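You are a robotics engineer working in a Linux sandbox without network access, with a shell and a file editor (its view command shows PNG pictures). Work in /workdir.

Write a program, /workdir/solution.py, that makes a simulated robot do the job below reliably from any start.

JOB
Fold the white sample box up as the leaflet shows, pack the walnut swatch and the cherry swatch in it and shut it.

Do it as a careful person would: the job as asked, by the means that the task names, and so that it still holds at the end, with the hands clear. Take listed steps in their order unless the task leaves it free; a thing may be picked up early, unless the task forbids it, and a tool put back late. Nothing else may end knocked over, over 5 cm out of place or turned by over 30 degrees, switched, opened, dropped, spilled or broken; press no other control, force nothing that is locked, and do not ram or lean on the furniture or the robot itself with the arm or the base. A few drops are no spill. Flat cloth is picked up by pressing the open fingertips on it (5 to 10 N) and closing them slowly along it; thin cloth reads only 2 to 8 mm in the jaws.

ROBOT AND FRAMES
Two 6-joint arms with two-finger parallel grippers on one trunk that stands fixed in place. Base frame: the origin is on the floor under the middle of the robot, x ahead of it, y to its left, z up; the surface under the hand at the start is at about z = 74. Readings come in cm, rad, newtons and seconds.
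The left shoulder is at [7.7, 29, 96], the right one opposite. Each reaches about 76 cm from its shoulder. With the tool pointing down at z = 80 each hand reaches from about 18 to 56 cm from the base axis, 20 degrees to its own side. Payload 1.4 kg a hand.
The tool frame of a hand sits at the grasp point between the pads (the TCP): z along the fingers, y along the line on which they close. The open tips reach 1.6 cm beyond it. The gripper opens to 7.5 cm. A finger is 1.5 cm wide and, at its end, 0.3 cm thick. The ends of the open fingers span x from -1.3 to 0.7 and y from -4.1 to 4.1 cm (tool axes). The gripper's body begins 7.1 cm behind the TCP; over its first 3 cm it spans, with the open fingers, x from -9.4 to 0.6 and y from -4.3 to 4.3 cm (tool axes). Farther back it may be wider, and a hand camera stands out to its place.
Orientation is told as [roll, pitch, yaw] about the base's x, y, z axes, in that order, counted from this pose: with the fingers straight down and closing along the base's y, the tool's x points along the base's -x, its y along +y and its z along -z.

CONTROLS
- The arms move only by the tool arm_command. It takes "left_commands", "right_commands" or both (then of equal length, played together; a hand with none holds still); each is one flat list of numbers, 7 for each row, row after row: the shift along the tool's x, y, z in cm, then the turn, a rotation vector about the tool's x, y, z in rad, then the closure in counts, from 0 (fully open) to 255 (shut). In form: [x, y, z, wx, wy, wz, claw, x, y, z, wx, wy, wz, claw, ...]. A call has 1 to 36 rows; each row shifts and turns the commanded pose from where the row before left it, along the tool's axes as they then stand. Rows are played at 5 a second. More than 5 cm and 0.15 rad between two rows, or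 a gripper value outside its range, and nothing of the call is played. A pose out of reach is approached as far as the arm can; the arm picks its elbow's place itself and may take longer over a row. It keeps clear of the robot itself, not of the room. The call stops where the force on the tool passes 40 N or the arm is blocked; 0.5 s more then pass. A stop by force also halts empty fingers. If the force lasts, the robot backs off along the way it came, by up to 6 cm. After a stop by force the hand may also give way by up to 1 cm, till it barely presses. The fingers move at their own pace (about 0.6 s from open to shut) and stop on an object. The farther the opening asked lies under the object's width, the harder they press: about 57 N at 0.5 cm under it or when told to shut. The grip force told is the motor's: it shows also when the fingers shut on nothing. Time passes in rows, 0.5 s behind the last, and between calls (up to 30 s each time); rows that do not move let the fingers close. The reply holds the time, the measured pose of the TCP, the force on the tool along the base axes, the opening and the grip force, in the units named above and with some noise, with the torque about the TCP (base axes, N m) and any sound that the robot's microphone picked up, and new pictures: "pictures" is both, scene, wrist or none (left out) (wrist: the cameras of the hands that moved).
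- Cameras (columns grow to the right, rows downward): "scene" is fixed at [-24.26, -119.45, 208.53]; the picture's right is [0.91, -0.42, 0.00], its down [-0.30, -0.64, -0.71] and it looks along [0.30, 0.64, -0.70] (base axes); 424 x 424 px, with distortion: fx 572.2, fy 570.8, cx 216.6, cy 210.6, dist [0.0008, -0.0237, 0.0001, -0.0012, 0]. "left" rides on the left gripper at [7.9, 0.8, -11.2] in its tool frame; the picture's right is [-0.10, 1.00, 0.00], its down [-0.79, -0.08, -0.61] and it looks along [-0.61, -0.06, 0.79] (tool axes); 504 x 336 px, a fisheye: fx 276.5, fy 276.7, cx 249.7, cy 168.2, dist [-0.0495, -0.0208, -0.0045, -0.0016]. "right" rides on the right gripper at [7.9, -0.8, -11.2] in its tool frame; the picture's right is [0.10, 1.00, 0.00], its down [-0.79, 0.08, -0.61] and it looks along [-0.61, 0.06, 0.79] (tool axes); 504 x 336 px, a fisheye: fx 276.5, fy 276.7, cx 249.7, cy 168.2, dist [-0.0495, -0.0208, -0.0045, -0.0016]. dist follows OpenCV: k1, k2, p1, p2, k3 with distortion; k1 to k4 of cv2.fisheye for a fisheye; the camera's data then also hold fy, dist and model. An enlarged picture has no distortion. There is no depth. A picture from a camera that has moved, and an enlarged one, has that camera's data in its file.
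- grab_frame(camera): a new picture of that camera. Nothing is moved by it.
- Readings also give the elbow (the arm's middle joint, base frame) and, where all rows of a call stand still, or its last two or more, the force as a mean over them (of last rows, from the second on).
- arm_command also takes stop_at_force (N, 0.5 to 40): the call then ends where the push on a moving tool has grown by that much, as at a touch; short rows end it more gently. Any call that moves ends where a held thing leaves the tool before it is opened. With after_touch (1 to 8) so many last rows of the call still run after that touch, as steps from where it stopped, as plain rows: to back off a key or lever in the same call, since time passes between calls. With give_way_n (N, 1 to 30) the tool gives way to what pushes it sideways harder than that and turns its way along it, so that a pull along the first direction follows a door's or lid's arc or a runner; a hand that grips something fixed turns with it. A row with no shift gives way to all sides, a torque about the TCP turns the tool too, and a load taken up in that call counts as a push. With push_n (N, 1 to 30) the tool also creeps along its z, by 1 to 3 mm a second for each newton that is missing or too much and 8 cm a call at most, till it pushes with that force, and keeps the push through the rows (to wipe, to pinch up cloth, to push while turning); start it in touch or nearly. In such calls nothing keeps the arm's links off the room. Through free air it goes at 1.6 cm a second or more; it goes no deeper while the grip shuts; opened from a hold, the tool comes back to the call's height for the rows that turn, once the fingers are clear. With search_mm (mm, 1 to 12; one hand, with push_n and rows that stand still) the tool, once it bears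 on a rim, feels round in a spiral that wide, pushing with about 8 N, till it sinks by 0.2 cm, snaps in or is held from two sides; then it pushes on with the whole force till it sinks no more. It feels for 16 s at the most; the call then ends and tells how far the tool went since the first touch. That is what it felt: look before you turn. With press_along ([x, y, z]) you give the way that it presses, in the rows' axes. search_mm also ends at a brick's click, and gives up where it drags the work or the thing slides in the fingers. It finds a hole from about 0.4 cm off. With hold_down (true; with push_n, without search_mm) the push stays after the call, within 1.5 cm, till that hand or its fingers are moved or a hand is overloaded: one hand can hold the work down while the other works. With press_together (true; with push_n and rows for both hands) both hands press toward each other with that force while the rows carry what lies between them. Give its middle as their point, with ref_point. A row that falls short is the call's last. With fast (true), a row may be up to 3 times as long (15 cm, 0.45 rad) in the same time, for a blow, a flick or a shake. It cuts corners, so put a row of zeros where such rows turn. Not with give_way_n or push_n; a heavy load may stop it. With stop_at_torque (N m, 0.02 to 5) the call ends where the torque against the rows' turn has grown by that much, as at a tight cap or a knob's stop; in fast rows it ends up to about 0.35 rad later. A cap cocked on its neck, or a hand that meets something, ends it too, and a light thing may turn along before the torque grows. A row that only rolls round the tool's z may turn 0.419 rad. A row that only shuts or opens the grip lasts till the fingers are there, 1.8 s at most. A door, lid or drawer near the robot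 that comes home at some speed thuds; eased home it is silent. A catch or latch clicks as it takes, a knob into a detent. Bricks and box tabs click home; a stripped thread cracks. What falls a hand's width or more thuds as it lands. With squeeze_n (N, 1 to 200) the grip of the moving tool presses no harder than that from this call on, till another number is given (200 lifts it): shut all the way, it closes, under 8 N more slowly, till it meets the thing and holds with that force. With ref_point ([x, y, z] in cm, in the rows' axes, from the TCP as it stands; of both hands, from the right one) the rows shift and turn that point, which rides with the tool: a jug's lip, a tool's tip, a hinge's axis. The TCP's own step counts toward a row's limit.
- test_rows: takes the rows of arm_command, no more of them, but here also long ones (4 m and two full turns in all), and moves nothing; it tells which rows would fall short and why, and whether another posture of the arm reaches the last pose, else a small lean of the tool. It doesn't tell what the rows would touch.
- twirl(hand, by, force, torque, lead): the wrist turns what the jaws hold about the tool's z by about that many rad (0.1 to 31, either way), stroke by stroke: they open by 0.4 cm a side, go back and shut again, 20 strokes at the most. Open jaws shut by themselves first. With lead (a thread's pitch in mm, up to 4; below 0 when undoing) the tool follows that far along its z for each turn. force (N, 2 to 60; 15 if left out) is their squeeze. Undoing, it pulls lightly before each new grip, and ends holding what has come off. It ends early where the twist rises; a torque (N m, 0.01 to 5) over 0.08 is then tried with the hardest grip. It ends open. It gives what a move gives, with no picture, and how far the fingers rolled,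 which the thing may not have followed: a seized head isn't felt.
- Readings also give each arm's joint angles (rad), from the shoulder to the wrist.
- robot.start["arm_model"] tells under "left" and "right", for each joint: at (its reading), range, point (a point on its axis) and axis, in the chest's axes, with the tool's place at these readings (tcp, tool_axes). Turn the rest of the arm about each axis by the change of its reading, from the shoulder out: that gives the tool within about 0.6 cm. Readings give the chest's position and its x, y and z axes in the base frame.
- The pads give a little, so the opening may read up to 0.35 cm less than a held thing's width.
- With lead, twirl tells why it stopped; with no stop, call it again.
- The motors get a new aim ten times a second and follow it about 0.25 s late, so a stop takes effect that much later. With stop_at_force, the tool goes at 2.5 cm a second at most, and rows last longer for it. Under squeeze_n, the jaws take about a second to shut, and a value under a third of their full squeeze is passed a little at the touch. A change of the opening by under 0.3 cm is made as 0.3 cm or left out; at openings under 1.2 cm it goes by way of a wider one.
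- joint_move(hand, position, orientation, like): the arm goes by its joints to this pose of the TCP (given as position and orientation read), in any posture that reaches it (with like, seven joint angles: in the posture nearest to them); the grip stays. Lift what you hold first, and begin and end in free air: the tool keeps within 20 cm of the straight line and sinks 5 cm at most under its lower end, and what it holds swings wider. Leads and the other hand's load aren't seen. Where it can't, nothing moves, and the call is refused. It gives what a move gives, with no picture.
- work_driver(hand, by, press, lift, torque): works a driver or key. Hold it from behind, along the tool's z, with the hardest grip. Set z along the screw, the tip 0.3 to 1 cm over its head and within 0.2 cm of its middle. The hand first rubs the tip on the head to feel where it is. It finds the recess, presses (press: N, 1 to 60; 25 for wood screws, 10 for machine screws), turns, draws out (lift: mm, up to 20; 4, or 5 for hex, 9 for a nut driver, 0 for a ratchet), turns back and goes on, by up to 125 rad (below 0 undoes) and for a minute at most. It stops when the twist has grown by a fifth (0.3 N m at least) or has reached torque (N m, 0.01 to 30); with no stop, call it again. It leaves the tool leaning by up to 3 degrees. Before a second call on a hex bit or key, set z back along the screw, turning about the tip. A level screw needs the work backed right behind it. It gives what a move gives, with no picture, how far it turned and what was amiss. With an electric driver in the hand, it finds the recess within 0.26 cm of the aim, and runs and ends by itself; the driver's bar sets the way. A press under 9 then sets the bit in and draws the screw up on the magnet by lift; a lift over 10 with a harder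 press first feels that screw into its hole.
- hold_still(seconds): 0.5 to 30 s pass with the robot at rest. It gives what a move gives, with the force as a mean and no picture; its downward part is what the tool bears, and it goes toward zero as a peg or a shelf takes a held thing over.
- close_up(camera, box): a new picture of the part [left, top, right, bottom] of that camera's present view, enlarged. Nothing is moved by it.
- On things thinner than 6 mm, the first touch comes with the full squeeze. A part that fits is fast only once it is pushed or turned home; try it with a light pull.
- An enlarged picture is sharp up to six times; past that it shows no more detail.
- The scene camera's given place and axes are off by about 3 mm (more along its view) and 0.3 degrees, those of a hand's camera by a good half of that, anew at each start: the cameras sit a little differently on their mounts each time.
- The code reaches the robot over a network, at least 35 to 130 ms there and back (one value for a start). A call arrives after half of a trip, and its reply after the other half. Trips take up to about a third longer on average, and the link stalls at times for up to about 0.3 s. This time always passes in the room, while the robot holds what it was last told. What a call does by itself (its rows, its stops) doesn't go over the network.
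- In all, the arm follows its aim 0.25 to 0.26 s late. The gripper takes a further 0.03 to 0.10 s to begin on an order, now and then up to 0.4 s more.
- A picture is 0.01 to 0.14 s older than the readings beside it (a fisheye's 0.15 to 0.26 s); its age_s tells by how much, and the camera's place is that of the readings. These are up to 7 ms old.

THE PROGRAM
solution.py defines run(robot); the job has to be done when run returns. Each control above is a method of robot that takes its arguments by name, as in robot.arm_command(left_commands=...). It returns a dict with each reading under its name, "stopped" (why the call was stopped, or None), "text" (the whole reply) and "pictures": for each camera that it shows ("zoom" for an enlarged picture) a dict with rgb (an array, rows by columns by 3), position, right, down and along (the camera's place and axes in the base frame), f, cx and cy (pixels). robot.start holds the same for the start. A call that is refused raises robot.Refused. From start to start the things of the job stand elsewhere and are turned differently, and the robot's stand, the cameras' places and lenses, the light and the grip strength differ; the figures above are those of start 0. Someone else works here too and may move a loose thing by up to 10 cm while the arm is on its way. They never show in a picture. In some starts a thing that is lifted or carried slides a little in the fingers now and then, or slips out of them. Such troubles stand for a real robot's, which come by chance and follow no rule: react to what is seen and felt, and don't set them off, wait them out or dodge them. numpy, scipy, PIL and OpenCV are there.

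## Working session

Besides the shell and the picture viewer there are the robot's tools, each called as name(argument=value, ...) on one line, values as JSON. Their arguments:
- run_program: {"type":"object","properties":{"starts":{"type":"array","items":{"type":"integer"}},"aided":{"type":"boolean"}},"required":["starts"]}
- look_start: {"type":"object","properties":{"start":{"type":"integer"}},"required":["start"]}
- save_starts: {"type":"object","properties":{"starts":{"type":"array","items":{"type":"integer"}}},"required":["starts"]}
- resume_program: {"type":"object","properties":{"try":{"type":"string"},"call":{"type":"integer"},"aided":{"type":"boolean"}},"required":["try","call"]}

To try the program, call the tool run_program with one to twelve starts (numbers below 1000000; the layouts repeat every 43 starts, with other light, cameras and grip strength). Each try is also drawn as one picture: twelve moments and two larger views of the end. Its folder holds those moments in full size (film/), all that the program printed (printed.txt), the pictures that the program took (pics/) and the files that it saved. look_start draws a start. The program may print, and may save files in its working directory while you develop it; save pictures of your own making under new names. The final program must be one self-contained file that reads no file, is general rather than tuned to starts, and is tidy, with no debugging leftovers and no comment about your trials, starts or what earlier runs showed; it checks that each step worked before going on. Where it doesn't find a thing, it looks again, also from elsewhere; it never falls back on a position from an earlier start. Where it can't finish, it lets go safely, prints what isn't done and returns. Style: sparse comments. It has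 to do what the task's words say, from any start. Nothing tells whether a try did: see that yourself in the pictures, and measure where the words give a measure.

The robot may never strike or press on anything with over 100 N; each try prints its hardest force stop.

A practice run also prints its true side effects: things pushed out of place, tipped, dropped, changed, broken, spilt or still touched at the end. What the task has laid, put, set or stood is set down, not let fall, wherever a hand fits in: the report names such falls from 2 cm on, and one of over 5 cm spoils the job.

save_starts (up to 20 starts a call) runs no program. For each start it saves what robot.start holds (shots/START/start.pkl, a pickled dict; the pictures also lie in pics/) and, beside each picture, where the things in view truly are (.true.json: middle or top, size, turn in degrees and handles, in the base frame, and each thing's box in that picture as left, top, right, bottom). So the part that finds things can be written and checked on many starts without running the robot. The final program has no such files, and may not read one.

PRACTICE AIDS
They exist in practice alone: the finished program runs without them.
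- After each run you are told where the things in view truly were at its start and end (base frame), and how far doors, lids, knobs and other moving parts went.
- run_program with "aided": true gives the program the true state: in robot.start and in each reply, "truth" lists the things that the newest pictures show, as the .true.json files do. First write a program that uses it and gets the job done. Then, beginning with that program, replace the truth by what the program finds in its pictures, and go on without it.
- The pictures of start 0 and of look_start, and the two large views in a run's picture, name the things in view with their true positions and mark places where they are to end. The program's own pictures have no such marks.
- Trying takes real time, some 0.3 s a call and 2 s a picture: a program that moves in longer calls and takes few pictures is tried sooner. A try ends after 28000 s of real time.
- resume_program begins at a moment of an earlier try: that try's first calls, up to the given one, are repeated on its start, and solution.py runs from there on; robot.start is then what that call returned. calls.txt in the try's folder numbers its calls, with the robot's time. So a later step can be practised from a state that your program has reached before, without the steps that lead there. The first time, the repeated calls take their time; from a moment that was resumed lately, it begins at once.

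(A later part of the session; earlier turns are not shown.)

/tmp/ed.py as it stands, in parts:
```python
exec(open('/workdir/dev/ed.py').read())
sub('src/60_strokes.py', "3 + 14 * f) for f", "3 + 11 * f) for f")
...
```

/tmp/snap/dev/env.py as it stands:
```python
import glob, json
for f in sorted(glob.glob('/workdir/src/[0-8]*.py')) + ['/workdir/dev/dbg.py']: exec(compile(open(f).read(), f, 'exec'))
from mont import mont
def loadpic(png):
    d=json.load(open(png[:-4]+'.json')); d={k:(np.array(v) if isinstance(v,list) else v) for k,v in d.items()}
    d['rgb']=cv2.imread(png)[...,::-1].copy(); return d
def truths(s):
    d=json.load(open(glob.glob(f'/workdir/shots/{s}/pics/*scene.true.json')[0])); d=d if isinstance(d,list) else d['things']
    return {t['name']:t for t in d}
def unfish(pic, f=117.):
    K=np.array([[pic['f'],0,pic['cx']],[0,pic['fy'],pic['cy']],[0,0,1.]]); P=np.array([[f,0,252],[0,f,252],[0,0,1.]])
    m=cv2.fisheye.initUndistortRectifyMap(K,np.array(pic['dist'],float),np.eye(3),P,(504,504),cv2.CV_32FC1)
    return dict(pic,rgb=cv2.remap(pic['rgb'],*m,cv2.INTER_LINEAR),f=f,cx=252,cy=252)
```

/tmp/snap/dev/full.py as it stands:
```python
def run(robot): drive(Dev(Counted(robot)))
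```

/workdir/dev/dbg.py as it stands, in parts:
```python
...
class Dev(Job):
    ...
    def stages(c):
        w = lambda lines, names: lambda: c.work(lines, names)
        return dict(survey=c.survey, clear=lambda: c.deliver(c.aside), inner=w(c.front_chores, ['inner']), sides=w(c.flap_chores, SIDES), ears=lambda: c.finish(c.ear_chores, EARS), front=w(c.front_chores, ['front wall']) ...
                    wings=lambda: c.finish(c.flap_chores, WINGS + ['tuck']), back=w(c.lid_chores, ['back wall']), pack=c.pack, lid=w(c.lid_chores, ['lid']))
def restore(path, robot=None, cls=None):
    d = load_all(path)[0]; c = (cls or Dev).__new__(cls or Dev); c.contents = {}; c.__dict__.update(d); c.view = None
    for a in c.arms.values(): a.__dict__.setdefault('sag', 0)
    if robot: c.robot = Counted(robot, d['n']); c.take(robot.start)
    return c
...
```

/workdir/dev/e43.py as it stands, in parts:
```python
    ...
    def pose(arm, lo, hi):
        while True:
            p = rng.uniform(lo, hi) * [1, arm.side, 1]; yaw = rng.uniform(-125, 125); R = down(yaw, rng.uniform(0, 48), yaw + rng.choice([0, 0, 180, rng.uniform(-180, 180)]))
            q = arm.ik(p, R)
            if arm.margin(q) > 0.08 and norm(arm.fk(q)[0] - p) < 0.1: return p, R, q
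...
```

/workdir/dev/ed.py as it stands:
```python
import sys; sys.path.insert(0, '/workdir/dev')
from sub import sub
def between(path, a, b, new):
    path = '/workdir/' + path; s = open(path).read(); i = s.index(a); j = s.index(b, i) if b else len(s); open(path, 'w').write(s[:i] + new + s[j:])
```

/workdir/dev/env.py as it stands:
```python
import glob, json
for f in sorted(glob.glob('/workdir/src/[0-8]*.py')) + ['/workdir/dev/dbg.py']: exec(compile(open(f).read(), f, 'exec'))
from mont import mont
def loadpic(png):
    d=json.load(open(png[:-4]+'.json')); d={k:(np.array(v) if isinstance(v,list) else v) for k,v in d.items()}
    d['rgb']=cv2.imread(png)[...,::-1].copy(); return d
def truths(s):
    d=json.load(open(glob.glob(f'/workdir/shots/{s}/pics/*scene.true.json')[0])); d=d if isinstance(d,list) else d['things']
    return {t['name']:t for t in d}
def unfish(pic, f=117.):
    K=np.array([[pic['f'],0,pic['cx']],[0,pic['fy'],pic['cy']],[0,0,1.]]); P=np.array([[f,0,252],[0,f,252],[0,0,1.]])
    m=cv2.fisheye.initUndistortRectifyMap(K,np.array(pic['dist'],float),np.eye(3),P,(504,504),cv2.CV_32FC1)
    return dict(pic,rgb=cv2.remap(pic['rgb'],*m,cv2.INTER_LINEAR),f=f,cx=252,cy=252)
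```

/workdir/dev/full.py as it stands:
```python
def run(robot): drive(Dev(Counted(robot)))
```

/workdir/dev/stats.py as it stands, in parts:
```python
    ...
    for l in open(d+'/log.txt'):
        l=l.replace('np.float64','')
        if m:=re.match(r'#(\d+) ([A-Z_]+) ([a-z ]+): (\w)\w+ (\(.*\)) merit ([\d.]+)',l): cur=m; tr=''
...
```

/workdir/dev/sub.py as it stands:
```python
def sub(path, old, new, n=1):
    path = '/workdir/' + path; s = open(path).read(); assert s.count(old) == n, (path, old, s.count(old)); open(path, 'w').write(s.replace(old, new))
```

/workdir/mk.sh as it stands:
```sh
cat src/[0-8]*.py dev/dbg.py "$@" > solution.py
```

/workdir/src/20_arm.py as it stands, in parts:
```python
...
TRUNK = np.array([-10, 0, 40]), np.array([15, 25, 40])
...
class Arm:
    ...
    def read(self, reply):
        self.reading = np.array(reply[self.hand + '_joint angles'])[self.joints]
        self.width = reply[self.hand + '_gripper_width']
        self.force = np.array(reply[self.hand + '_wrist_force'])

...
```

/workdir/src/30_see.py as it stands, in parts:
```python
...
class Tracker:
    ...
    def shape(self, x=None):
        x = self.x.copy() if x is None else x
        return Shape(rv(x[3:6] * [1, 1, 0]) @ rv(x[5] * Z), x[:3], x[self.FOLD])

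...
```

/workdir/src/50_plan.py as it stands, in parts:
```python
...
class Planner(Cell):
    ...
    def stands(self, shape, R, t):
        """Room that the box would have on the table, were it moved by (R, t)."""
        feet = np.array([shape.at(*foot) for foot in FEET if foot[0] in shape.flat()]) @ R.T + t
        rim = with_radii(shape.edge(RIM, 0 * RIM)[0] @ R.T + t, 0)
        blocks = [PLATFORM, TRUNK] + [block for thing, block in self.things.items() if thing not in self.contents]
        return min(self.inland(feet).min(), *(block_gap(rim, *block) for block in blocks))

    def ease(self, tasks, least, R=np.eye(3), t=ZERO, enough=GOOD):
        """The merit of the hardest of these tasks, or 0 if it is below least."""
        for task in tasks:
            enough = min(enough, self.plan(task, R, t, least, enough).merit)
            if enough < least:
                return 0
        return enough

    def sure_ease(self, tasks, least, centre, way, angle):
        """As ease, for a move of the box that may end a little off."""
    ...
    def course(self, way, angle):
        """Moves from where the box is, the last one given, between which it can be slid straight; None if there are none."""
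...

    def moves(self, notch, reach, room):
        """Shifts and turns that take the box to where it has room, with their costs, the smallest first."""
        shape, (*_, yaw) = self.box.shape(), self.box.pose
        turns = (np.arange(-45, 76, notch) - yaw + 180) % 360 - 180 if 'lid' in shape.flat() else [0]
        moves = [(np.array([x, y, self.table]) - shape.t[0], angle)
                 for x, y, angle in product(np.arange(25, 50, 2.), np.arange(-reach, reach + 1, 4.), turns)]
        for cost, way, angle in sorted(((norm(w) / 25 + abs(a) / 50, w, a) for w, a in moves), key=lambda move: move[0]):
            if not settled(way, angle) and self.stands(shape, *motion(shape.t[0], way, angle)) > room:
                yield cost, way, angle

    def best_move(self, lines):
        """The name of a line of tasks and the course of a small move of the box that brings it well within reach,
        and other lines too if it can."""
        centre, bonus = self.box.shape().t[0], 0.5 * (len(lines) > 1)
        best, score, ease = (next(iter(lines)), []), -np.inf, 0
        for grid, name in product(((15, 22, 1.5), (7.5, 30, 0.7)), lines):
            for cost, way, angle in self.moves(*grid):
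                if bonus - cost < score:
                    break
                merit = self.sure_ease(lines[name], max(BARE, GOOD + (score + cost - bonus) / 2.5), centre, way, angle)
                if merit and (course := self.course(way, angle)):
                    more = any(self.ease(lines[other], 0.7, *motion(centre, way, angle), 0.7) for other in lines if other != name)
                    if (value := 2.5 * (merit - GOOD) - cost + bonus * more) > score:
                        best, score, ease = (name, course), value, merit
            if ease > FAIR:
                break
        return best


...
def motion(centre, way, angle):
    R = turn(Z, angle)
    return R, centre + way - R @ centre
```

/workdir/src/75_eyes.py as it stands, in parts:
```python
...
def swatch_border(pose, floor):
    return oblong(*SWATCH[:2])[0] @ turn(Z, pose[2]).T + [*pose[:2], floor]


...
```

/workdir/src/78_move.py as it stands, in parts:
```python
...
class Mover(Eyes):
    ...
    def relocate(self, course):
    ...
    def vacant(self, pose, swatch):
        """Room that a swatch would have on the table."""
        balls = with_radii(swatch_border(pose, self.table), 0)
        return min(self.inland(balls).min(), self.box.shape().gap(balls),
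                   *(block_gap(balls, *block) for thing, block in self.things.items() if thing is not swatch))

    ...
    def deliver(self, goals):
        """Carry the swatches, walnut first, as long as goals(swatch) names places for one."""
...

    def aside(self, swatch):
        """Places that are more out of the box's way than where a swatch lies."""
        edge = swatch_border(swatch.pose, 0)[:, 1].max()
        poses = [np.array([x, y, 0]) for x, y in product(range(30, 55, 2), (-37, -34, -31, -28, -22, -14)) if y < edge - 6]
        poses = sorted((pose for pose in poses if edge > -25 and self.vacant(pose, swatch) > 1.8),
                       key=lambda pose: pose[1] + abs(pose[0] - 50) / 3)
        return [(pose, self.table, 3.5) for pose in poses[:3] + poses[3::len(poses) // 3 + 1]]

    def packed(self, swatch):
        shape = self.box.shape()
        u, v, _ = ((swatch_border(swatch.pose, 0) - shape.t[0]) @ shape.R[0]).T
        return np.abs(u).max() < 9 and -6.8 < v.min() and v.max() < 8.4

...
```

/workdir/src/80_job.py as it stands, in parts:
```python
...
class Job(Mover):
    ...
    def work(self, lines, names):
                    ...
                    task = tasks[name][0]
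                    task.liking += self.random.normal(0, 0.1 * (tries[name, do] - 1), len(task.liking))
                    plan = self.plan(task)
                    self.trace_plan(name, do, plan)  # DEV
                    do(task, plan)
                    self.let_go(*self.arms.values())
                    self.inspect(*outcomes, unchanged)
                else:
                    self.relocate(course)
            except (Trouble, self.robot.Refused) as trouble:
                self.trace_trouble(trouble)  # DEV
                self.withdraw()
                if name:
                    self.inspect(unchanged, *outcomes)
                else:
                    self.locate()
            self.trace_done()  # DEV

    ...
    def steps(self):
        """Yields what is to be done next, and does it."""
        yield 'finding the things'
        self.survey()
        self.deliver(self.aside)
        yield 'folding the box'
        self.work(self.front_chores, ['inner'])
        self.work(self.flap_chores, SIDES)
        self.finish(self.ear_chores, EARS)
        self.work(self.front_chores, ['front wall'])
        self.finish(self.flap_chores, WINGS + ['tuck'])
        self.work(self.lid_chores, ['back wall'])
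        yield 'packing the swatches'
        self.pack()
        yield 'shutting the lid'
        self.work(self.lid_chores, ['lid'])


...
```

```bash
cd /workdir && head -12 runs/075_start38/log.txt | cut -c1-250; ls runs/075_start38/st | sort -n | tr '\n' ' '; cat dev/m3.py; cat dev/dry.py | head -60
```

```text
== survey (real 0 s, cpu 1 s)
survey [ 27.86  11.76 -16.98] err(-0.5 -0.2 -1)  z 74.00 leaflet [49.58  7.42  7.54] 0.86 table [ 10. -51.] [83. 75.] [array([ 1.3, -0.5,  0.6, -0.1,  2. , -0.5]), array([ 0.1,  0.2,  0.2,  2.2,  0.5, -0.1])]
   true walnut swatch [23.8, -9.5, 74.8] -25.0
   true cherry swatch [37.6, -14.1, 74.8] -27.0
   true leaflet [59.6, 9.4, 87.3] -81.0
  #4 spot [ 23.02  -9.42 -25.12] 0.97 ('wal', [23.8, -9.5, 74.8], -25.0, 0)
   note [ 23.02  -9.42 -25.12] shade 0.17
  #4 spot [ 37.   -14.79 -30.32] 0.97 ('che', [37.6, -14.1, 74.8], -27.0, 0)
   note [ 37.   -14.79 -30.32] shade 0.44
#10 = t=19  (28.4, 12.0, 74.1, -16.0, 0) | est err(-0.5 -0.2 -1) 
== clear (real 73 s, cpu 15 s)
#10 CARRY [ 23.02  -9.42 -25.12] shade 0.17 -> [ 50 -37   0]
10.pkl 23.pkl 38.pkl 61.pkl 73.pkl 85.pkl 117.pkl 227.pkl 331.pkl 435.pkl 447.pkl 481.pkl 525.pkl 552.pkl 578.pkl 613.pkl 639.pkl 701.pkl 729.pkl 791.pkl 822.pkl 858.pkl 897.pkl 926.pkl 946.pkl 974.pkl 986.pkl 1014.pkl 1021.pkl 1032.pkl 1047.pkl 1078.pkl 1127.pkl exec(open('dev/env.py').read())
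# merit map with the things kept; '#' marks places where the box does not fit
c = restore(sys.argv[1]); shape = c.box.shape()
if os.environ.get('PRE'): exec(os.environ['PRE'])
tasks = eval(sys.argv[2]); tasks = tasks if isinstance(tasks, list) else [tasks]
if os.environ.get('FREE'): c.things = {}
ys = np.arange(*eval(os.environ.get("YS", "-26, 27, 4."))); xs = np.arange(*eval(os.environ.get("XS", "25, 48, 2."))); rows = [[] for _ in xs]
for yaw in map(float, sys.argv[3:]):
    for row, x in zip(rows, xs):
        s = ''
        for y in ys:
            Rt = motion(shape.t[0], np.array([x, y, shape.t[0, 2]]) - shape.t[0], yaw - c.box.pose[2])
            s += ' #' if c.stands(shape, *Rt) < 0.5 else '%2d' % min(10 * m, 15) if (m := c.ease(tasks, 0.05, *Rt, 1.2)) > 0 else ' .'
        row.append(s)
print('   ', ' | '.join('%-28s' % ('yaw ' + y) for y in sys.argv[3:]))
for x, row in zip(xs, rows): print('%2d ' % x, ' | '.join(row))
# kinematic dry run with perfect sight:  python3 - START... < dev/dry.py   (logs in /tmp/dry/START/log.txt)
exec(open('dev/env.py').read())
FRICTION = 0 * FRICTION; GEO = pickle.load(open('dev/geo.pkl', 'rb'))
class Fake:
    class Refused(Exception): pass
    def __init__(s, n):
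        s.start = pickle.load(open(f'/workdir/shots/{n}/start.pkl', 'rb')); s.arms = {h: Arm(s.start, h) for h in HANDS}
        s.rep = dict(s.start); s.pose = {h: a.aim_pose for h, a in s.arms.items()}; s.q = {h: a.aim for h, a in s.arms.items()}; s.floor = {h: 0 for h in HANDS}
    def arm_command(s, **k):
        s.rep = dict(s.rep, stopped=None, text='')
        for h, a in s.arms.items():
            rows = np.reshape(k.get(h + '_commands', []), (-1, 7)); p, R = s.pose[h]
            assert len(rows) <= 36
            if len(rows) and 'squeeze_n' in k: s.floor[h] = 4.65 * (k['squeeze_n'] == 30)
            for r in rows:
                assert norm(r[:3]) <= 5 and norm(r[3:6]) <= 0.15 and 0 <= r[6] <= 255, r
                p, R = p + R @ r[:3], R @ rv(r[3:6]); s.q[h] = a.ik(p, R)
                if a.margin(s.q[h]) < -0.002: s.rep['text'] = 'LIMIT %s %s' % (h, s.q[h].round(2))
                s.rep[h + '_gripper_width'] = max(s.floor[h], 7.5 * (1 - r[6] / 255))
            s.pose[h] = p, R; j = np.zeros(7); j[a.joints] = s.q[h]
            s.rep[h + '_joint angles'] = j; s.rep[h + '_position'] = p; s.rep[h + '_orientation'] = Rotation.from_matrix(R @ down()).as_euler('xyz')
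        s.rep['time_s'] += 0.5 + 0.2 * max(len(v) for key, v in k.items() if 'commands' in key) / 7
        s.rep['text'] = s.rep['text'] or 'time_s'
        return s.rep
    def joint_move(s, **k): return s.rep
class Dry(Dev):
    verbose = 0; dump = True
    def route(c, arm, goal, width, k):
        t = time.time(); p = Dev.route(c, arm, goal, width, k)
        if p is None or time.time() - t > 2: log('   ROUTE', p and len(p), '%.1f s' % (time.time() - t))
        return p
    def survey(c):
        T = truths(c.n0); t = T['white sample box']; g = GEO[c.n0]; c.box.put([*t['centre'][:2], t['yaw']], 0.3, 1)
        c.things['leaflet'] = leaflet_block(g['leaflet'] if c.n0 != 28 else [62, 12, 0], 74)
        sw = [t for k, t in T.items() if 'swatch' in k]; right = min([-42] + [t['centre'][1] - 8 for t in sw])
        c.top = borders([(g['near'], right), (90, right), (90, 60), (g['near'], 60)])
        for t in sw: c.note(Swatch(np.array([*t['centre'][:2], t['yaw']], float), 74, 'cherry' in t['name']))
        assert len(sw) == 2
    def follow(c, strokes, gain=0.7, pace=2.5, tries=1):
        Dev.follow(c, strokes, 0, pace)
        for a, s in strokes.items(): a.dragged = s[-1] if a.holding else None
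    def near(c, arm, step, within=0): c.go(arm, [step])
    def let_go(c, *arms):
        for a in arms:
            if a.holding: c.go(a, [(getattr(a, 'dragged', None) or a.holding).raised(0)]); a.dragged = None
        Dev.let_go(c, *arms)
    def look(c, arm, folds={}, reach=13):
        box = deepcopy(c.box); box.expect(folds, 1); box.found, box.missed = 200, 0; c.box = box; return box
    def inspect(c, *guesses):
        names = list(guesses[0]); c.box.expect(guesses[0], 1); shape = c.box.shape(); c.doubts = [{k: g[k] for k in names} for g in guesses]
        middle = np.mean([shape.at(name, *np.mean(BLANK[name][3][0], 0)) for name in names], 0); tried = []
        if not c.peer(0.75 * middle + 0.25 * shape.t[0], tried, names): log('NO GAZE')
        else: log('      eye', local(c, tried[-1]).round(), len(tried))
        c.doubts = []
    def spot(c, view, pose, reach, floor): return Swatch(np.array(pose, float), floor, c.last.shade)
    def forget(c, s): c.last = s; Dev.forget(c, s)
    def find_swatches(c, views=(), first=()):
        if len(c.swatches) < 2: c.note(Swatch(np.array([*first[0], c.last.pose[2]]), 74, c.last.shade))
    def lock(c, task, plan): Dev.lock(c, task, plan); c.clicks = 2; c.drives = 1
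    def slide(c, way, angle):
```

```bash
cd /workdir && export OMP_NUM_THREADS=1 OPENBLAS_NUM_THREADS=1 && grep -E "note|^   to" runs/075_start38/log.txt | head; time XS="28,39,1." YS="-30,3,4." python3 - runs/075_start38/st/1078.pkl "[nipping(shape,'near wing'), sweeping(shape.folded({'near wing':14}),'near wing',180)]" -30 -22 -15 -8 < dev/m3.py
```

```text
   note [ 23.02  -9.42 -25.12] shade 0.17
   note [ 37.   -14.79 -30.32] shade 0.44
   note [ 41.62 -28.     0.  ] shade 0.09
   to [ 42 -28]
   note [ 49.44 -37.19  -2.95] shade 0.47
   to [ 50 -37]
    yaw -30                      | yaw -22                      | yaw -15                      | yaw -8                      
28   # # # # # # # # # |  # # # # # # # # # |  # # # # # # # # # |  # # # # # # # # #
29   # # # # # # # # # |  # # # # # # # # # |  # # # # # # # # # |  . . # # . . . . .
30   # # # # # # # # # |  # 6 6 # # # # # # |  . . . # . . . . . |  . . # # . . . . .
31   # # # # # # # # # |  # 811 # # # # # # |  . . . # 3 . . . # |  . . # # . . . . .
32   # # # # # # # # # |  # # # # # # # # # |  . . # # 6 5 # # # |  . . # # . . . . .
33   # # # # # # # # # |  # # # # # # # # # |  1 1 # # # # # # # |  . . # # . . . . .
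34   # # # # # # # # # |  # # # # # # # # # |  7 8 # # # # # # # |  . . # # . . . # #
35   # # # # # # # # # |  # # # # # # # # # |  # # # # # # # # # |  # # # # . . # # #
36   # # # # # # # # # |  # # # # # # # # # |  # # # # # # # # # |  # # # # # # # # #
37   # # # # # # # # # |  # # # # # # # # # |  # # # # # # # # # |  # # # # # # # # #
38   # # # # # # # # # |  # # # # # # # # # |  # # # # # # # # # |  # # # # # # # # #
real	0m6.719s
user	0m6.282s
sys	0m0.376s
```

```bash
cd /workdir && export OMP_NUM_THREADS=1 OPENBLAS_NUM_THREADS=1 && time PRE="c.things={'leaflet':c.things['leaflet']}" XS="28,39,1." YS="-30,3,4." python3 - runs/075_start38/st/1078.pkl "[nipping(shape,'near wing'), sweeping(shape.folded({'near wing':14}),'near wing',180)]" -30 -22 -15 -8 < dev/m3.py
```

```text
    yaw -30                      | yaw -22                      | yaw -15                      | yaw -8                      
28   # # # # # # # # # |  # # # # # # # # # |  # # # # # # # # # |  # # # # # # # # #
29   # # # # # # # # # |  # # # # # # # # # |  # # # # # # # # # |  . . . . . . . . .
30   # # # # # # # # # |  2 6 6 6 9 # # # # |  . . . . . . . . . |  . . . . . . . . .
31   # # # # # # # # # |  8 811 # # # # # # |  . . . . 3 . . . # |  . . . . . . . . .
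32   # # # # # # # # # |  8 # # # # # # # # |  . . 3 1 6 5 # # # |  . . . . . . . . .
33   # # # # # # # # # |  # # # # # # # # # |  1 1 5 5 # # # # # |  . . . . . . . . .
34   # # # # # # # # # |  # # # # # # # # # |  7 8 # # # # # # # |  . . . . . . . # #
35   # # # # # # # # # |  # # # # # # # # # |  # # # # # # # # # |  . . . . . . # # #
36   # # # # # # # # # |  # # # # # # # # # |  # # # # # # # # # |  3 3 3 2 # # # # #
37   # # # # # # # # # |  # # # # # # # # # |  # # # # # # # # # |  5 . # # # # # # #
38   # # # # # # # # # |  # # # # # # # # # |  # # # # # # # # # |  # # # # # # # # #
real	0m10.392s
user	0m9.590s
sys	0m0.750s
```

```bash
cd /workdir && export OMP_NUM_THREADS=1 OPENBLAS_NUM_THREADS=1 && python3 - <<'EOF'
exec(open('/workdir/dev/ed.py').read())
sub('src/50_plan.py', 'def moves(self, notch, reach, room):', 'def moves(self, notch, step, reach, room):')
sub('src/50_plan.py', 'np.arange(25, 50, 2.)', 'np.arange(25., 50, step)')
sub('src/50_plan.py', '((15, 22, 1.5), (7.5, 30, 0.7))', '((15, 2, 22, 1.5), (7.5, 1, 30, 0.6))')
between('src/78_move.py', '''    def aside(''', '''    def packed(''', '''    def clear(self, verge):
        """Set the swatches aside to the right, out of the box's way, unless they lie beyond y = verge."""
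        def aside(swatch):
            edge = swatch_border(swatch.pose, 0)[:, 1].max()
            poses = [np.array([x, y, 0]) for x, y in product(range(30, 55, 2), (-41, -37, -34, -31, -28, -22, -14))
                     if verge - 12 <= y < edge - 6 and edge > verge and swatch not in self.contents]
            poses = sorted((pose for pose in poses if self.vacant(pose, swatch) > 1.8),
                           key=lambda pose: pose[1] + abs(pose[0] - 50) / 3)
            return [(pose, self.table, 3.5) for pose in poses[:3] + poses[3::len(poses) // 3 + 1]]
        self.deliver(aside)

''')
sub('src/80_job.py', '''        self.deliver(self.aside)''', '''        self.clear(-25)''')
sub('src/80_job.py', '''                else:
                    self.relocate(course)
''', '''                elif course:
                    self.relocate(course)
                else:
                    self.clear(-32)
''')
sub('dev/dbg.py', 'lambda: c.deliver(c.aside)', 'lambda: c.clear(-25)')
EOF
cat > dev/b3.py <<'EOF'
exec(open('dev/env.py').read())
c = restore(sys.argv[1]); shape = c.box.shape()
if os.environ.get('PRE'): exec(os.environ['PRE'])
lines = {'a': eval(sys.argv[2])}
t = time.time(); name, course = c.best_move(lines); print(c.box.pose, [c.box.pose + m for m in course], '%.0f s' % (time.time() - t))
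if course:
    m = course[-1]; Rt = motion(shape.t[0], m * [1, 1, 0], m[2]); print('ease', c.ease(lines['a'], 0.01, *Rt), 'sure', c.sure_ease(lines['a'], 0.01, shape.t[0], m * [1, 1, 0], m[2]), 'stands', c.stands(shape, *Rt))
EOF
T="[nipping(shape,'near wing'), sweeping(shape.folded({'near wing':14}),'near wing',180)]"
python3 - runs/075_start38/st/1078.pkl "$T" < dev/b3.py &
PRE="s=min(c.swatches,key=lambda s:s.shade); s.pose=np.array([36.,-41,0]); c.things[s]=s.block" python3 - runs/075_start38/st/1127.pkl "$T" < dev/b3.py; wait
```

```text
[ 31.15 -14.1  -11.85] [array([ 31. , -26. , -22.5])] 23 s
ease 1.0166990540456642 sure 0.7014750016151899 stands 0.9380162667467119
[37.25  1.79 13.79] [array([ 32., -10., -15.])] 31 s
ease 0.5476230553035695 sure 0.35 stands 0.6257537150343191
```

```bash
cd /workdir && export OMP_NUM_THREADS=1 OPENBLAS_NUM_THREADS=1 && python3 - <<'EOF'
exec(open('/workdir/dev/ed.py').read())
sub('src/80_job.py', '''                elif course:
''', '''                elif course and tries[begun, do] != 3:
''')
EOF
(timeout 560 python3 - 38 < dev/dry.py > /tmp/d38.txt 2>&1 &) ; timeout 560 python3 - 39 < dev/dry.py 2>&1 | tail -3 | cut -c1-250; sleep 100; cat /tmp/d38.txt | tail -3 | cut -c1-250;  grep -E "MOVE|CARRY |GAVE|FINI|merit|TROUB" /tmp/dry/38/log.txt | sed 's/np.float64//g; s/ help.*//' | cut -c1-130
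```

```text
39 finished
   sim 743 s, real 139 s; MOVE 5 slide 6 CARRY [ 4 NUDGE 0 TROUBLE 0 LIMIT 0 NO GAZE 0
#0 CARRY [ 23.8  -9.5 -25. ] shade 0.00 -> [ 50 -37   0]
#11 CARRY [ 37.6 -14.1 -27. ] shade 1.00 -> [ 50 -37   0]
#21 MOVE [ 28.4  12.  -16. ] -> [29. 10.  0.]
#42 PINCH_UP inner: left ('inner', 1.2, -1, -14) merit 1.50
#51 PINCH_UP far side: left ('far side', 0, 1, -14) merit 1.50
#60 CARRY_OVER far side: right ('far side', 180, -5.5, -1, 28, (12, 32)) merit 0.86
#87 MOVE [29.05  9.68 -0.61] -> [34. -6. 45.]
#124 PINCH_UP near side: right ('near side', -5.5, -1, -14) merit 1.44
#132 CARRY_OVER near side: right ('near side', 180, -3, -1, -14, (12, 12)) merit 1.15
#158 MOVE [33.47 -6.21 43.76] -> [35. -2. 15.]
#181 TURN_EAR far back ear: left ('far back ear', -1, 26) merit 1.50
#202 TURN_EAR far front ear: right ('far front ear', -1, 26) merit 1.50
#223 MOVE [34.85 -2.21 14.2 ] -> [39. -2. 15.]
#231 TURN_EAR near front ear: right ('near front ear', 1, 15) merit 1.50
#252 TURN_EAR near back ear: left ('near back ear', -1, 30) merit 0.86
#279 MOVE [39.05 -2.42 12.79] -> [33.  6. -0.]
#308 CARRY_OVER front wall: right (0, -1, 0) merit 1.05
#328 ROLL_OVER front wall: right (2.2, -1, 14) merit 1.50
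#351 LOCK front wall: left (0, -1, 0) merit 1.50
#363 MOVE [33.62  6.18  0.55] -> [ 31. -14.   0.]
#386 PINCH_UP far wing: left ('far wing', 22.8, 1, -14) merit 1.37
#393 CARRY_OVER far wing: left ('far wing', 180, 19.3, 1, 28, (12, 32)) merit 0.68
#419 MOVE [ 32.14 -13.83   1.25] -> [ 35. -14.  -0.]
#442 PINCH_UP tuck: left ('tuck', -3, 1, 0) merit 0.93
#450 CARRY_OVER tuck: left ('tuck', 108, -3, 1, 0, (12, 32)) merit 1.50
#471 MOVE [ 35.84 -14.9    2.91] -> [ 34. -14. -15.]
#492 PINCH_UP near wing: right ('near wing', 22.8, 1, 14) merit 0.25
#500 CARRY_OVER near wing: left ('near wing', 180, 24.5, 1, 0, (12, 32)) merit 0.76
#529 MOVE [ 34.09 -13.83 -12.18] -> [ 37. -10.  -0.]
#550 LIFT back wall: left ('near wing', -1, 0) merit 1.30
```

```bash
cd /workdir && cat /tmp/d38.txt | tail -2 | cut -c1-200; pkill -f "python3 - 38"
sh mk.sh dev/full.py && python3 -c "import ast;ast.parse(open('solution.py').read())"
```

```text
38 finished
   sim 964 s, real 249 s; MOVE 9 slide 21 CARRY [ 4 NUDGE 0 TROUBLE 0 LIMIT 0 NO GAZE 0
```

run_program(starts=[81,54,39,64,67,71,46,73,43,48,57,62], aided=true)

```text
start 81: the program ran to its end; ended at 1801 s after 1083 calls; force stops 6, the hardest at 51 N; side effects: none; picture: runs/076_start81/film.png
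truly, at the start (base frame, cm): white sample box middle [28.4, 12.1, 74.1], turned -16.0 degrees; walnut swatch middle [23.8, -9.5, 74.8], turned -25.0 degrees; white sample box inside top [28.5, 12.2, 74.3], turned -16.0 degrees; cherry swatch middle [37.6, -14.1, 74.8], turned -27.0 degrees; white sample box right front ear middle [37.0, -1.6, 74.1], turned to -0.0 degrees (shut 90.0, open 0.0); white sample box inner wall middle [24.1, -3.2, 74.1], turned to 0.0 degrees (shut 90.0, open 0.0); white sample box wall top middle [24.8, -0.7, 74.1], turned to -0.0 degrees (shut 90.0, open 0.0); white sample box front wall middle [25.6, 1.9, 74.1], turned to -0.0 degrees (shut 90.0, open 0.0); white sample box back wall middle [31.3, 22.2, 74.1], turned to -0.0 degrees (shut 90.0, open 0.0); white sample box left back ear middle [19.7, 25.4, 74.1], turned to 0.0 degrees (shut 90.0, open 0.0); white sample box left side middle [16.9, 15.3, 74.1], turned to 0.0 degrees (shut 90.0, open 0.0); white sample box right side middle [40.0, 8.8, 74.1], turned to 0.0 degrees (shut 90.0, open 0.0); white sample box right back ear middle [42.8, 18.9, 74.1], turned to 0.0 degrees (shut 90.0, open 0.0); white sample box lid middle [34.0, 31.8, 74.1], turned to 0.0 degrees (shut 90.0, open 0.0); white sample box left lid wing middle [23.5, 35.1, 74.1], turned to 0.0 degrees (shut 90.0, open 0.0); white sample box left front ear middle [13.9, 5.0, 74.1], turned to -0.0 degrees (shut 90.0, open 0.0)
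truly, at the end (base frame, cm): white sample box middle [33.6, -6.1, 74.1], turned -1.0 degrees; walnut swatch middle [37.5, -5.4, 75.1], turned 90.0 degrees; white sample box inside top [33.6, -6.0, 74.3], turned -1.0 degrees; cherry swatch middle [29.7, -5.3, 75.1], turned 93.0 degrees; white sample box wall top middle [33.5, -14.0, 78.9], turned to 90.6 degrees (shut 90.0, open 0.0); white sample box front wall middle [33.5, -14.3, 76.5], turned to 89.4 degrees (shut 90.0, open 0.0); white sample box left front ear middle [26.8, -13.9, 76.5], turned to 89.6 degrees (shut 90.0, open 0.0); white sample box inner wall middle [33.5, -13.6, 76.5], turned to 88.6 degrees (shut 90.0, open 0.0); white sample box lid flap middle [33.5, -13.2, 76.3], turned to 84.8 degrees (shut 90.0, open 0.0); white sample box right front ear middle [40.3, -14.1, 76.5], turned to 89.6 degrees (shut 90.0, open 0.0); white sample box lid middle [33.6, -5.4, 78.5], turned to 94.9 degrees (shut 90.0, open 0.0); white sample box left side middle [24.0, -6.0, 76.5], turned to 89.7 degrees (shut 90.0, open 0.0); white sample box left lid wing middle [24.5, -5.6, 76.7], turned to 93.6 degrees (shut 90.0, open 0.0); white sample box right side middle [43.3, -6.3, 76.5], turned to 89.7 degrees (shut 90.0, open 0.0); white sample box right lid wing middle [42.8, -5.8, 76.7], turned to 90.3 degrees (shut 90.0, open 0.0); white sample box back wall middle [33.7, 2.1, 76.5], turned to 87.5 degrees (shut 90.0, open 0.0)
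truly, parts that move: white sample box right front ear turns from 90 (shut) to 0 (open) degrees: -0 at the start, -77.7 to 172 on the way, 89.6 at the end; white sample box inner wall turns from 90 (shut) to 0 (open) degrees: 0 at the start, 0 to 107 on the way, 88.6 at the end; white sample box wall top turns from 90 (shut) to 0 (open) degrees: -0 at the start, -0.4 to 98.1 on the way, 90.6 at the end; white sample box front wall turns from 90 (shut) to 0 (open) degrees: -0 at the start, -0.3 to 91.1 on the way, 89.4 at the end; white sample box back wall turns from 90 (shut) to 0 (open) degrees: -0 at the start, -1.4 to 90.5 on the way, 87.5 at the end; white sample box left back ear turns from 90 (shut) to 0 (open) degrees: 0 at the start, -33.6 to 172 on the way, 89.4 at the end; white sample box left side turns from 90 (shut) to 0 (open) degrees: 0 at the start, 0 to 148 on the way, 89.7 at the end; white sample box right side turns from 90 (shut) to 0 (open) degrees: 0 at the start, 0 to 160.9 on the way, 89.7 at the end
finished

start 54: the program ran to its end; ended at 1354 s after 838 calls; force stops 1, the hardest at 40 N; side effects: none; picture: runs/076_start54/film.png
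truly, at the start (base frame, cm): white sample box middle [41.9, 12.7, 74.1], turned -3.0 degrees; walnut swatch middle [37.3, -25.7, 74.8], turned -38.0 degrees; white sample box inside top [41.9, 12.9, 74.3], turned -3.0 degrees; cherry swatch middle [58.8, -20.7, 74.8], turned 63.0 degrees; white sample box left side middle [29.9, 13.2, 74.1], turned to 0.0 degrees (shut 90.0, open 0.0); white sample box left front ear middle [29.5, 2.5, 74.1], turned to -0.0 degrees (shut 90.0, open 0.0); white sample box front wall middle [41.5, 2.2, 74.1], turned to -0.0 degrees (shut 90.0, open 0.0); white sample box left back ear middle [30.4, 23.7, 74.1], turned to 0.0 degrees (shut 90.0, open 0.0); white sample box wall top middle [41.3, -0.5, 74.1], turned to -0.0 degrees (shut 90.0, open 0.0); white sample box inner wall middle [41.2, -3.2, 74.1], turned to 0.0 degrees (shut 90.0, open 0.0); white sample box back wall middle [42.4, 23.2, 74.1], turned to -0.0 degrees (shut 90.0, open 0.0); white sample box right side middle [53.9, 12.1, 74.1], turned to 0.0 degrees (shut 90.0, open 0.0); white sample box right front ear middle [53.4, 1.4, 74.1], turned to -0.0 degrees (shut 90.0, open 0.0); white sample box left lid wing middle [31.9, 34.0, 74.1], turned to 0.0 degrees (shut 90.0, open 0.0); white sample box lid middle [42.8, 33.2, 74.1], turned to 0.0 degrees (shut 90.0, open 0.0); white sample box right back ear middle [54.4, 22.6, 74.1], turned to 0.0 degrees (shut 90.0, open 0.0)
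truly, at the end (base frame, cm): white sample box middle [42.4, -10.6, 74.1], turned 6.0 degrees; walnut swatch middle [45.8, -8.9, 75.1], turned 96.0 degrees; white sample box inside top [42.4, -10.5, 74.3], turned 6.0 degrees; cherry swatch middle [38.4, -10.4, 75.1], turned -83.0 degrees; white sample box left front ear middle [36.5, -19.1, 76.4], turned to 89.6 degrees (shut 90.0, open 0.0); white sample box wall top middle [43.2, -18.4, 78.9], turned to 87.5 degrees (shut 90.0, open 0.0); white sample box front wall middle [43.2, -18.8, 76.5], turned to 89.4 degrees (shut 90.0, open 0.0); white sample box inner wall middle [43.1, -18.1, 76.6], turned to 91.6 degrees (shut 90.0, open 0.0); white sample box lid flap middle [43.1, -17.6, 76.3], turned to 84.7 degrees (shut 90.0, open 0.0); white sample box left side middle [32.8, -11.6, 76.5], turned to 91.0 degrees (shut 90.0, open 0.0); white sample box left lid wing middle [33.2, -11.0, 76.7], turned to 89.4 degrees (shut 90.0, open 0.0); white sample box right front ear middle [49.9, -17.8, 76.5], turned to 89.6 degrees (shut 90.0, open 0.0); white sample box lid middle [42.3, -9.9, 78.5], turned to 95.0 degrees (shut 90.0, open 0.0); white sample box left back ear middle [34.7, -3.5, 76.4], turned to 89.5 degrees (shut 90.0, open 0.0); white sample box right lid wing middle [51.4, -9.3, 76.7], turned to 93.4 degrees (shut 90.0, open 0.0); white sample box right side middle [52.0, -9.7, 76.5], turned to 89.7 degrees (shut 90.0, open 0.0)
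truly, parts that move: white sample box left side turns from 90 (shut) to 0 (open) degrees: 0 at the start, 0 to 156.5 on the way, 91 at the end; white sample box left front ear turns from 90 (shut) to 0 (open) degrees: -0 at the start, -64.6 to 171.9 on the way, 89.6 at the end; white sample box front wall turns from 90 (shut) to 0 (open) degrees: -0 at the start, -0.3 to 91.3 on the way, 89.4 at the end; white sample box left back ear turns from 90 (shut) to 0 (open) degrees: 0 at the start, -55.3 to 172 on the way, 89.5 at the end; white sample box wall top turns from 90 (shut) to 0 (open) degrees: -0 at the start, -0.1 to 98.4 on the way, 87.5 at the end; white sample box inner wall turns from 90 (shut) to 0 (open) degrees: 0 at the start, 0 to 109.8 on the way, 91.6 at the end; white sample box back wall turns from 90 (shut) to 0 (open) degrees: -0 at the start, -1.6 to 90.5 on the way, 87.5 at the end; white sample box right side turns from 90 (shut) to 0 (open) degrees: 0 at the start, 0 to 155.5 on the way, 89.7 at the end
finished

start 39: the program ran to its end; ended at 1165 s after 673 calls; force stops 0; side effects: none; picture: runs/076_start39/film.png
truly, at the start (base frame, cm): white sample box middle [40.8, 13.3, 74.1], turned 10.0 degrees; walnut swatch middle [41.8, -13.7, 74.8], turned 11.0 degrees; white sample box inside top [40.8, 13.5, 74.3], turned 10.0 degrees; cherry swatch middle [59.0, -26.9, 74.8], turned 176.0 degrees; white sample box back wall middle [39.1, 23.7, 74.1], turned to -0.0 degrees (shut 90.0, open 0.0); white sample box left side middle [29.0, 11.3, 74.1], turned to 0.0 degrees (shut 90.0, open 0.0); white sample box left back ear middle [27.2, 21.7, 74.1], turned to 0.0 degrees (shut 90.0, open 0.0); white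 sample box front wall middle [42.6, 3.0, 74.1], turned to -0.0 degrees (shut 90.0, open 0.0); white sample box left front ear middle [30.8, 0.8, 74.1], turned to -0.0 degrees (shut 90.0, open 0.0); white sample box right side middle [52.7, 15.4, 74.1], turned to 0.0 degrees (shut 90.0, open 0.0); white sample box wall top middle [43.0, 0.3, 74.1], turned to -0.0 degrees (shut 90.0, open 0.0); white sample box lid middle [37.4, 33.6, 74.1], turned to 0.0 degrees (shut 90.0, open 0.0); white sample box right back ear middle [50.9, 25.7, 74.1], turned to 0.0 degrees (shut 90.0, open 0.0); white sample box left lid wing middle [26.5, 32.1, 74.1], turned to 0.0 degrees (shut 90.0, open 0.0); white sample box inner wall middle [43.5, -2.3, 74.1], turned to 0.0 degrees (shut 90.0, open 0.0); white sample box right front ear middle [54.4, 4.8, 74.1], turned to -0.0 degrees (shut 90.0, open 0.0)
truly, at the end (base frame, cm): white sample box middle [44.3, -9.9, 74.1], turned 7.0 degrees; walnut swatch middle [47.7, -9.4, 75.1], turned -84.0 degrees; white sample box inside top [44.3, -9.7, 74.3], turned 7.0 degrees; cherry swatch middle [40.3, -9.5, 75.1], turned -81.0 degrees; white sample box left front ear middle [38.6, -18.5, 76.5], turned to 89.6 degrees (shut 90.0, open 0.0); white sample box wall top middle [45.3, -17.7, 78.8], turned to 91.6 degrees (shut 90.0, open 0.0); white sample box front wall middle [45.3, -18.0, 76.5], turned to 89.4 degrees (shut 90.0, open 0.0); white sample box inner wall middle [45.2, -17.3, 76.5], turned to 87.8 degrees (shut 90.0, open 0.0); white sample box lid flap middle [45.2, -16.9, 76.3], turned to 84.4 degrees (shut 90.0, open 0.0); white sample box left side middle [34.7, -11.0, 76.5], turned to 89.6 degrees (shut 90.0, open 0.0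); white sample box left lid wing middle [35.1, -10.5, 76.7], turned to 89.9 degrees (shut 90.0, open 0.0); white sample box right front ear middle [52.0, -16.9, 76.5], turned to 89.6 degrees (shut 90.0, open 0.0); white sample box lid middle [44.2, -9.2, 78.5], turned to 95.0 degrees (shut 90.0, open 0.0); white sample box left back ear middle [36.4, -2.9, 76.5], turned to 89.4 degrees (shut 90.0, open 0.0); white sample box right lid wing middle [53.3, -8.3, 76.7], turned to 92.4 degrees (shut 90.0, open 0.0); white sample box right side middle [53.9, -8.7, 76.5], turned to 89.7 degrees (shut 90.0, open 0.0)
truly, parts that move: white sample box back wall turns from 90 (shut) to 0 (open) degrees: -0 at the start, -1.5 to 90.5 on the way, 87.5 at the end; white sample box left side turns from 90 (shut) to 0 (open) degrees: 0 at the start, 0 to 161.3 on the way, 89.6 at the end; white sample box left back ear turns from 90 (shut) to 0 (open) degrees: 0 at the start, -78.9 to 172 on the way, 89.4 at the end; white sample box front wall turns from 90 (shut) to 0 (open) degrees: -0 at the start, -0.6 to 91.2 on the way, 89.4 at the end; white sample box left front ear turns from 90 (shut) to 0 (open) degrees: -0 at the start, -78.9 to 172 on the way, 89.6 at the end; white sample box right side turns from 90 (shut) to 0 (open) degrees: 0 at the start, 0 to 153.3 on the way, 89.7 at the end; white sample box wall top turns from 90 (shut) to 0 (open) degrees: -0 at the start, -1 to 97.5 on the way, 91.6 at the end; white sample box lid turns from 90 (shut) to 0 (open) degrees: 0 at the start, -1.9 to 95 on the way, 95 at the end
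finished

start 64: the program ran to its end; ended at 1350 s after 798 calls; force stops 0; side effects: none; picture: runs/076_start64/film.png
truly, at the start (base frame, cm): white sample box middle [29.7, 14.4, 74.1], turned 2.0 degrees; walnut swatch middle [32.4, -13.8, 74.8], turned -158.0 degrees; white sample box inside top [29.7, 14.6, 74.3], turned 2.0 degrees; cherry swatch middle [37.9, -30.8, 74.8], turned -14.0 degrees; white sample box front wall middle [30.1, 3.9, 74.1], turned to -0.0 degrees (shut 90.0, open 0.0); white sample box wall top middle [30.2, 1.2, 74.1], turned to -0.0 degrees (shut 90.0, open 0.0); white sample box right side middle [41.8, 14.8, 74.1], turned to 0.0 degrees (shut 90.0, open 0.0); white sample box inner wall middle [30.3, -1.4, 74.1], turned to 0.0 degrees (shut 90.0, open 0.0); white sample box right front ear middle [42.1, 4.1, 74.1], turned to -0.0 degrees (shut 90.0, open 0.0); white sample box back wall middle [29.4, 24.9, 74.1], turned to -0.0 degrees (shut 90.0, open 0.0); white sample box left side middle [17.7, 14.0, 74.1], turned to 0.0 degrees (shut 90.0, open 0.0); white sample box left front ear middle [18.1, 3.3, 74.1], turned to -0.0 degrees (shut 90.0, open 0.0); white sample box right back ear middle [41.4, 25.3, 74.1], turned to 0.0 degrees (shut 90.0, open 0.0); white sample box left back ear middle [17.4, 24.5, 74.1], turned to 0.0 degrees (shut 90.0, open 0.0); white sample box lid middle [29.1, 34.9, 74.1], turned to 0.0 degrees (shut 90.0, open 0.0); white sample box right lid wing middle [40.1, 35.6, 74.1], turned to 0.0 degrees (shut 90.0, open 0.0)
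truly, at the end (base frame, cm): white sample box middle [39.6, -12.6, 74.1], turned 9.0 degrees; walnut swatch middle [43.0, -11.6, 75.1], turned 99.0 degrees; white sample box inside top [39.6, -12.4, 74.3], turned 9.0 degrees; cherry swatch middle [35.3, -12.8, 75.1], turned -80.0 degrees; white sample box left front ear middle [34.1, -21.3, 76.5], turned to 89.6 degrees (shut 90.0, open 0.0); white sample box wall top middle [40.8, -20.3, 78.9], turned to 86.5 degrees (shut 90.0, open 0.0); white sample box front wall middle [40.8, -20.7, 76.5], turned to 89.4 degrees (shut 90.0, open 0.0); white sample box inner wall middle [40.7, -20.0, 76.6], turned to 92.6 degrees (shut 90.0, open 0.0); white sample box lid flap middle [40.7, -19.5, 76.4], turned to 85.0 degrees (shut 90.0, open 0.0); white sample box left side middle [30.1, -14.0, 76.5], turned to 90.3 degrees (shut 90.0, open 0.0); white sample box left lid wing middle [30.4, -13.5, 76.7], turned to 89.5 degrees (shut 90.0, open 0.0); white sample box right front ear middle [47.4, -19.3, 76.5], turned to 89.6 degrees (shut 90.0, open 0.0); white sample box lid middle [39.5, -11.9, 78.6], turned to 94.7 degrees (shut 90.0, open 0.0); white sample box left back ear middle [31.5, -5.9, 76.5], turned to 89.4 degrees (shut 90.0, open 0.0); white sample box right lid wing middle [48.6, -10.7, 76.7], turned to 91.0 degrees (shut 90.0, open 0.0); white sample box right side middle [49.1, -11.1, 76.5], turned to 89.8 degrees (shut 90.0, open 0.0)
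truly, parts that move: white sample box front wall turns from 90 (shut) to 0 (open) degrees: -0 at the start, -0.2 to 91.3 on the way, 89.4 at the end; white sample box wall top turns from 90 (shut) to 0 (open) degrees: -0 at the start, -0.6 to 97.5 on the way, 86.5 at the end; white sample box right side turns from 90 (shut) to 0 (open) degrees: 0 at the start, 0 to 154.6 on the way, 89.8 at the end; white sample box inner wall turns from 90 (shut) to 0 (open) degrees: 0 at the start, 0 to 109.4 on the way, 92.6 at the end; white sample box right front ear turns from 90 (shut) to 0 (open) degrees: -0 at the start, -58.4 to 172 on the way, 89.6 at the end; white sample box back wall turns from 90 (shut) to 0 (open) degrees: -0 at the start, -1.5 to 90.5 on the way, 87.4 at the end; white sample box left side turns from 90 (shut) to 0 (open) degrees: 0 at the start, 0 to 154.7 on the way, 90.3 at the end; white sample box left front ear turns from 90 (shut) to 0 (open) degrees: -0 at the start, -49.5 to 172 on the way, 89.6 at the end
finished

start 67: the program ran to its end; ended at 1251 s after 759 calls; force stops 1, the hardest at 40 N; side effects: none; picture: runs/076_start67/film.png
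truly, at the start (base frame, cm): white sample box middle [47.5, 10.1, 74.1], turned 7.0 degrees; walnut swatch middle [35.1, -13.5, 74.8], turned 155.0 degrees; white sample box inside top [47.5, 10.3, 74.3], turned 7.0 degrees; cherry swatch middle [48.3, -21.7, 74.8], turned -46.0 degrees; white sample box left side middle [35.6, 8.7, 74.1], turned to 0.0 degrees (shut 90.0, open 0.0); white sample box left back ear middle [34.4, 19.1, 74.1], turned to 0.0 degrees (shut 90.0, open 0.0); white sample box left front ear middle [36.9, -2.0, 74.1], turned to -0.0 degrees (shut 90.0, open 0.0); white sample box inner wall middle [49.4, -5.6, 74.1], turned to 0.0 degrees (shut 90.0, open 0.0); white sample box back wall middle [46.3, 20.6, 74.1], turned to -0.0 degrees (shut 90.0, open 0.0); white sample box left lid wing middle [34.2, 29.5, 74.1], turned to 0.0 degrees (shut 90.0, open 0.0); white sample box wall top middle [49.1, -3.0, 74.1], turned to -0.0 degrees (shut 90.0, open 0.0); white sample box front wall middle [48.8, -0.4, 74.1], turned to -0.0 degrees (shut 90.0, open 0.0); white sample box lid middle [45.2, 30.5, 74.1], turned to 0.0 degrees (shut 90.0, open 0.0); white sample box right side middle [59.5, 11.5, 74.1], turned to 0.0 degrees (shut 90.0, open 0.0); white sample box right back ear middle [58.2, 21.9, 74.1], turned to 0.0 degrees (shut 90.0, open 0.0); white sample box right front ear middle [60.7, 0.8, 74.1], turned to -0.0 degrees (shut 90.0, open 0.0)
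truly, at the end (base frame, cm): white sample box middle [41.8, -11.2, 74.1], turned 15.0 degrees; walnut swatch middle [45.0, -10.0, 75.1], turned 104.0 degrees; white sample box inside top [41.7, -11.1, 74.3], turned 15.0 degrees; cherry swatch middle [37.4, -11.5, 75.1], turned 105.0 degrees; white sample box left front ear middle [37.2, -20.5, 76.5], turned to 89.6 degrees (shut 90.0, open 0.0); white sample box wall top middle [43.8, -18.8, 78.9], turned to 86.1 degrees (shut 90.0, open 0.0); white sample box front wall middle [43.8, -19.1, 76.5], turned to 89.4 degrees (shut 90.0, open 0.0); white sample box inner wall middle [43.7, -18.4, 76.6], turned to 93.0 degrees (shut 90.0, open 0.0); white sample box lid flap middle [43.6, -18.0, 76.3], turned to 84.7 degrees (shut 90.0, open 0.0); white sample box left side middle [32.4, -13.7, 76.5], turned to 89.9 degrees (shut 90.0, open 0.0); white sample box left lid wing middle [32.7, -13.1, 76.7], turned to 89.4 degrees (shut 90.0, open 0.0); white sample box right front ear middle [50.3, -17.1, 76.5], turned to 89.6 degrees (shut 90.0, open 0.0); white sample box lid middle [41.6, -10.5, 78.5], turned to 94.9 degrees (shut 90.0, open 0.0); white sample box left back ear middle [33.0, -5.4, 76.5], turned to 89.4 degrees (shut 90.0, open 0.0); white sample box right lid wing middle [50.4, -8.4, 76.7], turned to 93.0 degrees (shut 90.0, open 0.0); white sample box right side middle [51.1, -8.8, 76.5], turned to 89.8 degrees (shut 90.0, open 0.0)
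truly, parts that move: white sample box left side turns from 90 (shut) to 0 (open) degrees: 0 at the start, 0 to 161.4 on the way, 89.9 at the end; white sample box left back ear turns from 90 (shut) to 0 (open) degrees: 0 at the start, -78.9 to 172 on the way, 89.4 at the end; white sample box left front ear turns from 90 (shut) to 0 (open) degrees: -0 at the start, -78.8 to 152.5 on the way, 89.6 at the end; white sample box inner wall turns from 90 (shut) to 0 (open) degrees: 0 at the start, 0 to 109.3 on the way, 93 at the end; white sample box back wall turns from 90 (shut) to 0 (open) degrees: -0 at the start, -1.3 to 90.5 on the way, 87.5 at the end; white sample box left lid wing turns from 90 (shut) to 0 (open) degrees: 0 at the start, 0 to 172 on the way, 89.4 at the end; white sample box wall top turns from 90 (shut) to 0 (open) degrees: -0 at the start, -0.7 to 97.4 on the way, 86.1 at the end; white sample box front wall turns from 90 (shut) to 0 (open) degrees: -0 at the start, -0.4 to 91.4 on the way, 89.4 at the end
finished

start 71: the program ran to its end; ended at 1284 s after 773 calls; force stops 0; side effects: none; picture: runs/076_start71/film.png
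truly, at the start (base frame, cm): white sample box middle [38.7, 23.4, 74.1], turned -4.0 degrees; walnut swatch middle [33.5, -9.3, 74.8], turned 2.0 degrees; white sample box inside top [38.7, 23.6, 74.3], turned -4.0 degrees; cherry swatch middle [51.7, -3.9, 74.8], turned -17.0 degrees; white sample box left side middle [26.7, 24.2, 74.1], turned to 0.0 degrees (shut 90.0, open 0.0); white sample box front wall middle [38.0, 12.9, 74.1], turned to -0.0 degrees (shut 90.0, open 0.0); white sample box left front ear middle [26.0, 13.5, 74.1], turned to -0.0 degrees (shut 90.0, open 0.0); white sample box wall top middle [37.8, 10.2, 74.1], turned to -0.0 degrees (shut 90.0, open 0.0); white sample box left back ear middle [27.5, 34.7, 74.1], turned to 0.0 degrees (shut 90.0, open 0.0); white sample box back wall middle [39.4, 33.9, 74.1], turned to -0.0 degrees (shut 90.0, open 0.0); white sample box inner wall middle [37.6, 7.6, 74.1], turned to 0.0 degrees (shut 90.0, open 0.0); white sample box right side middle [50.7, 22.6, 74.1], turned to 0.0 degrees (shut 90.0, open 0.0); white sample box right front ear middle [50.0, 11.9, 74.1], turned to -0.0 degrees (shut 90.0, open 0.0); white sample box right back ear middle [51.4, 33.0, 74.1], turned to 0.0 degrees (shut 90.0, open 0.0); white sample box lid middle [40.1, 43.9, 74.1], turned to 0.0 degrees (shut 90.0, open 0.0); white sample box left lid wing middle [29.1, 44.9, 74.1], turned to 0.0 degrees (shut 90.0, open 0.0)
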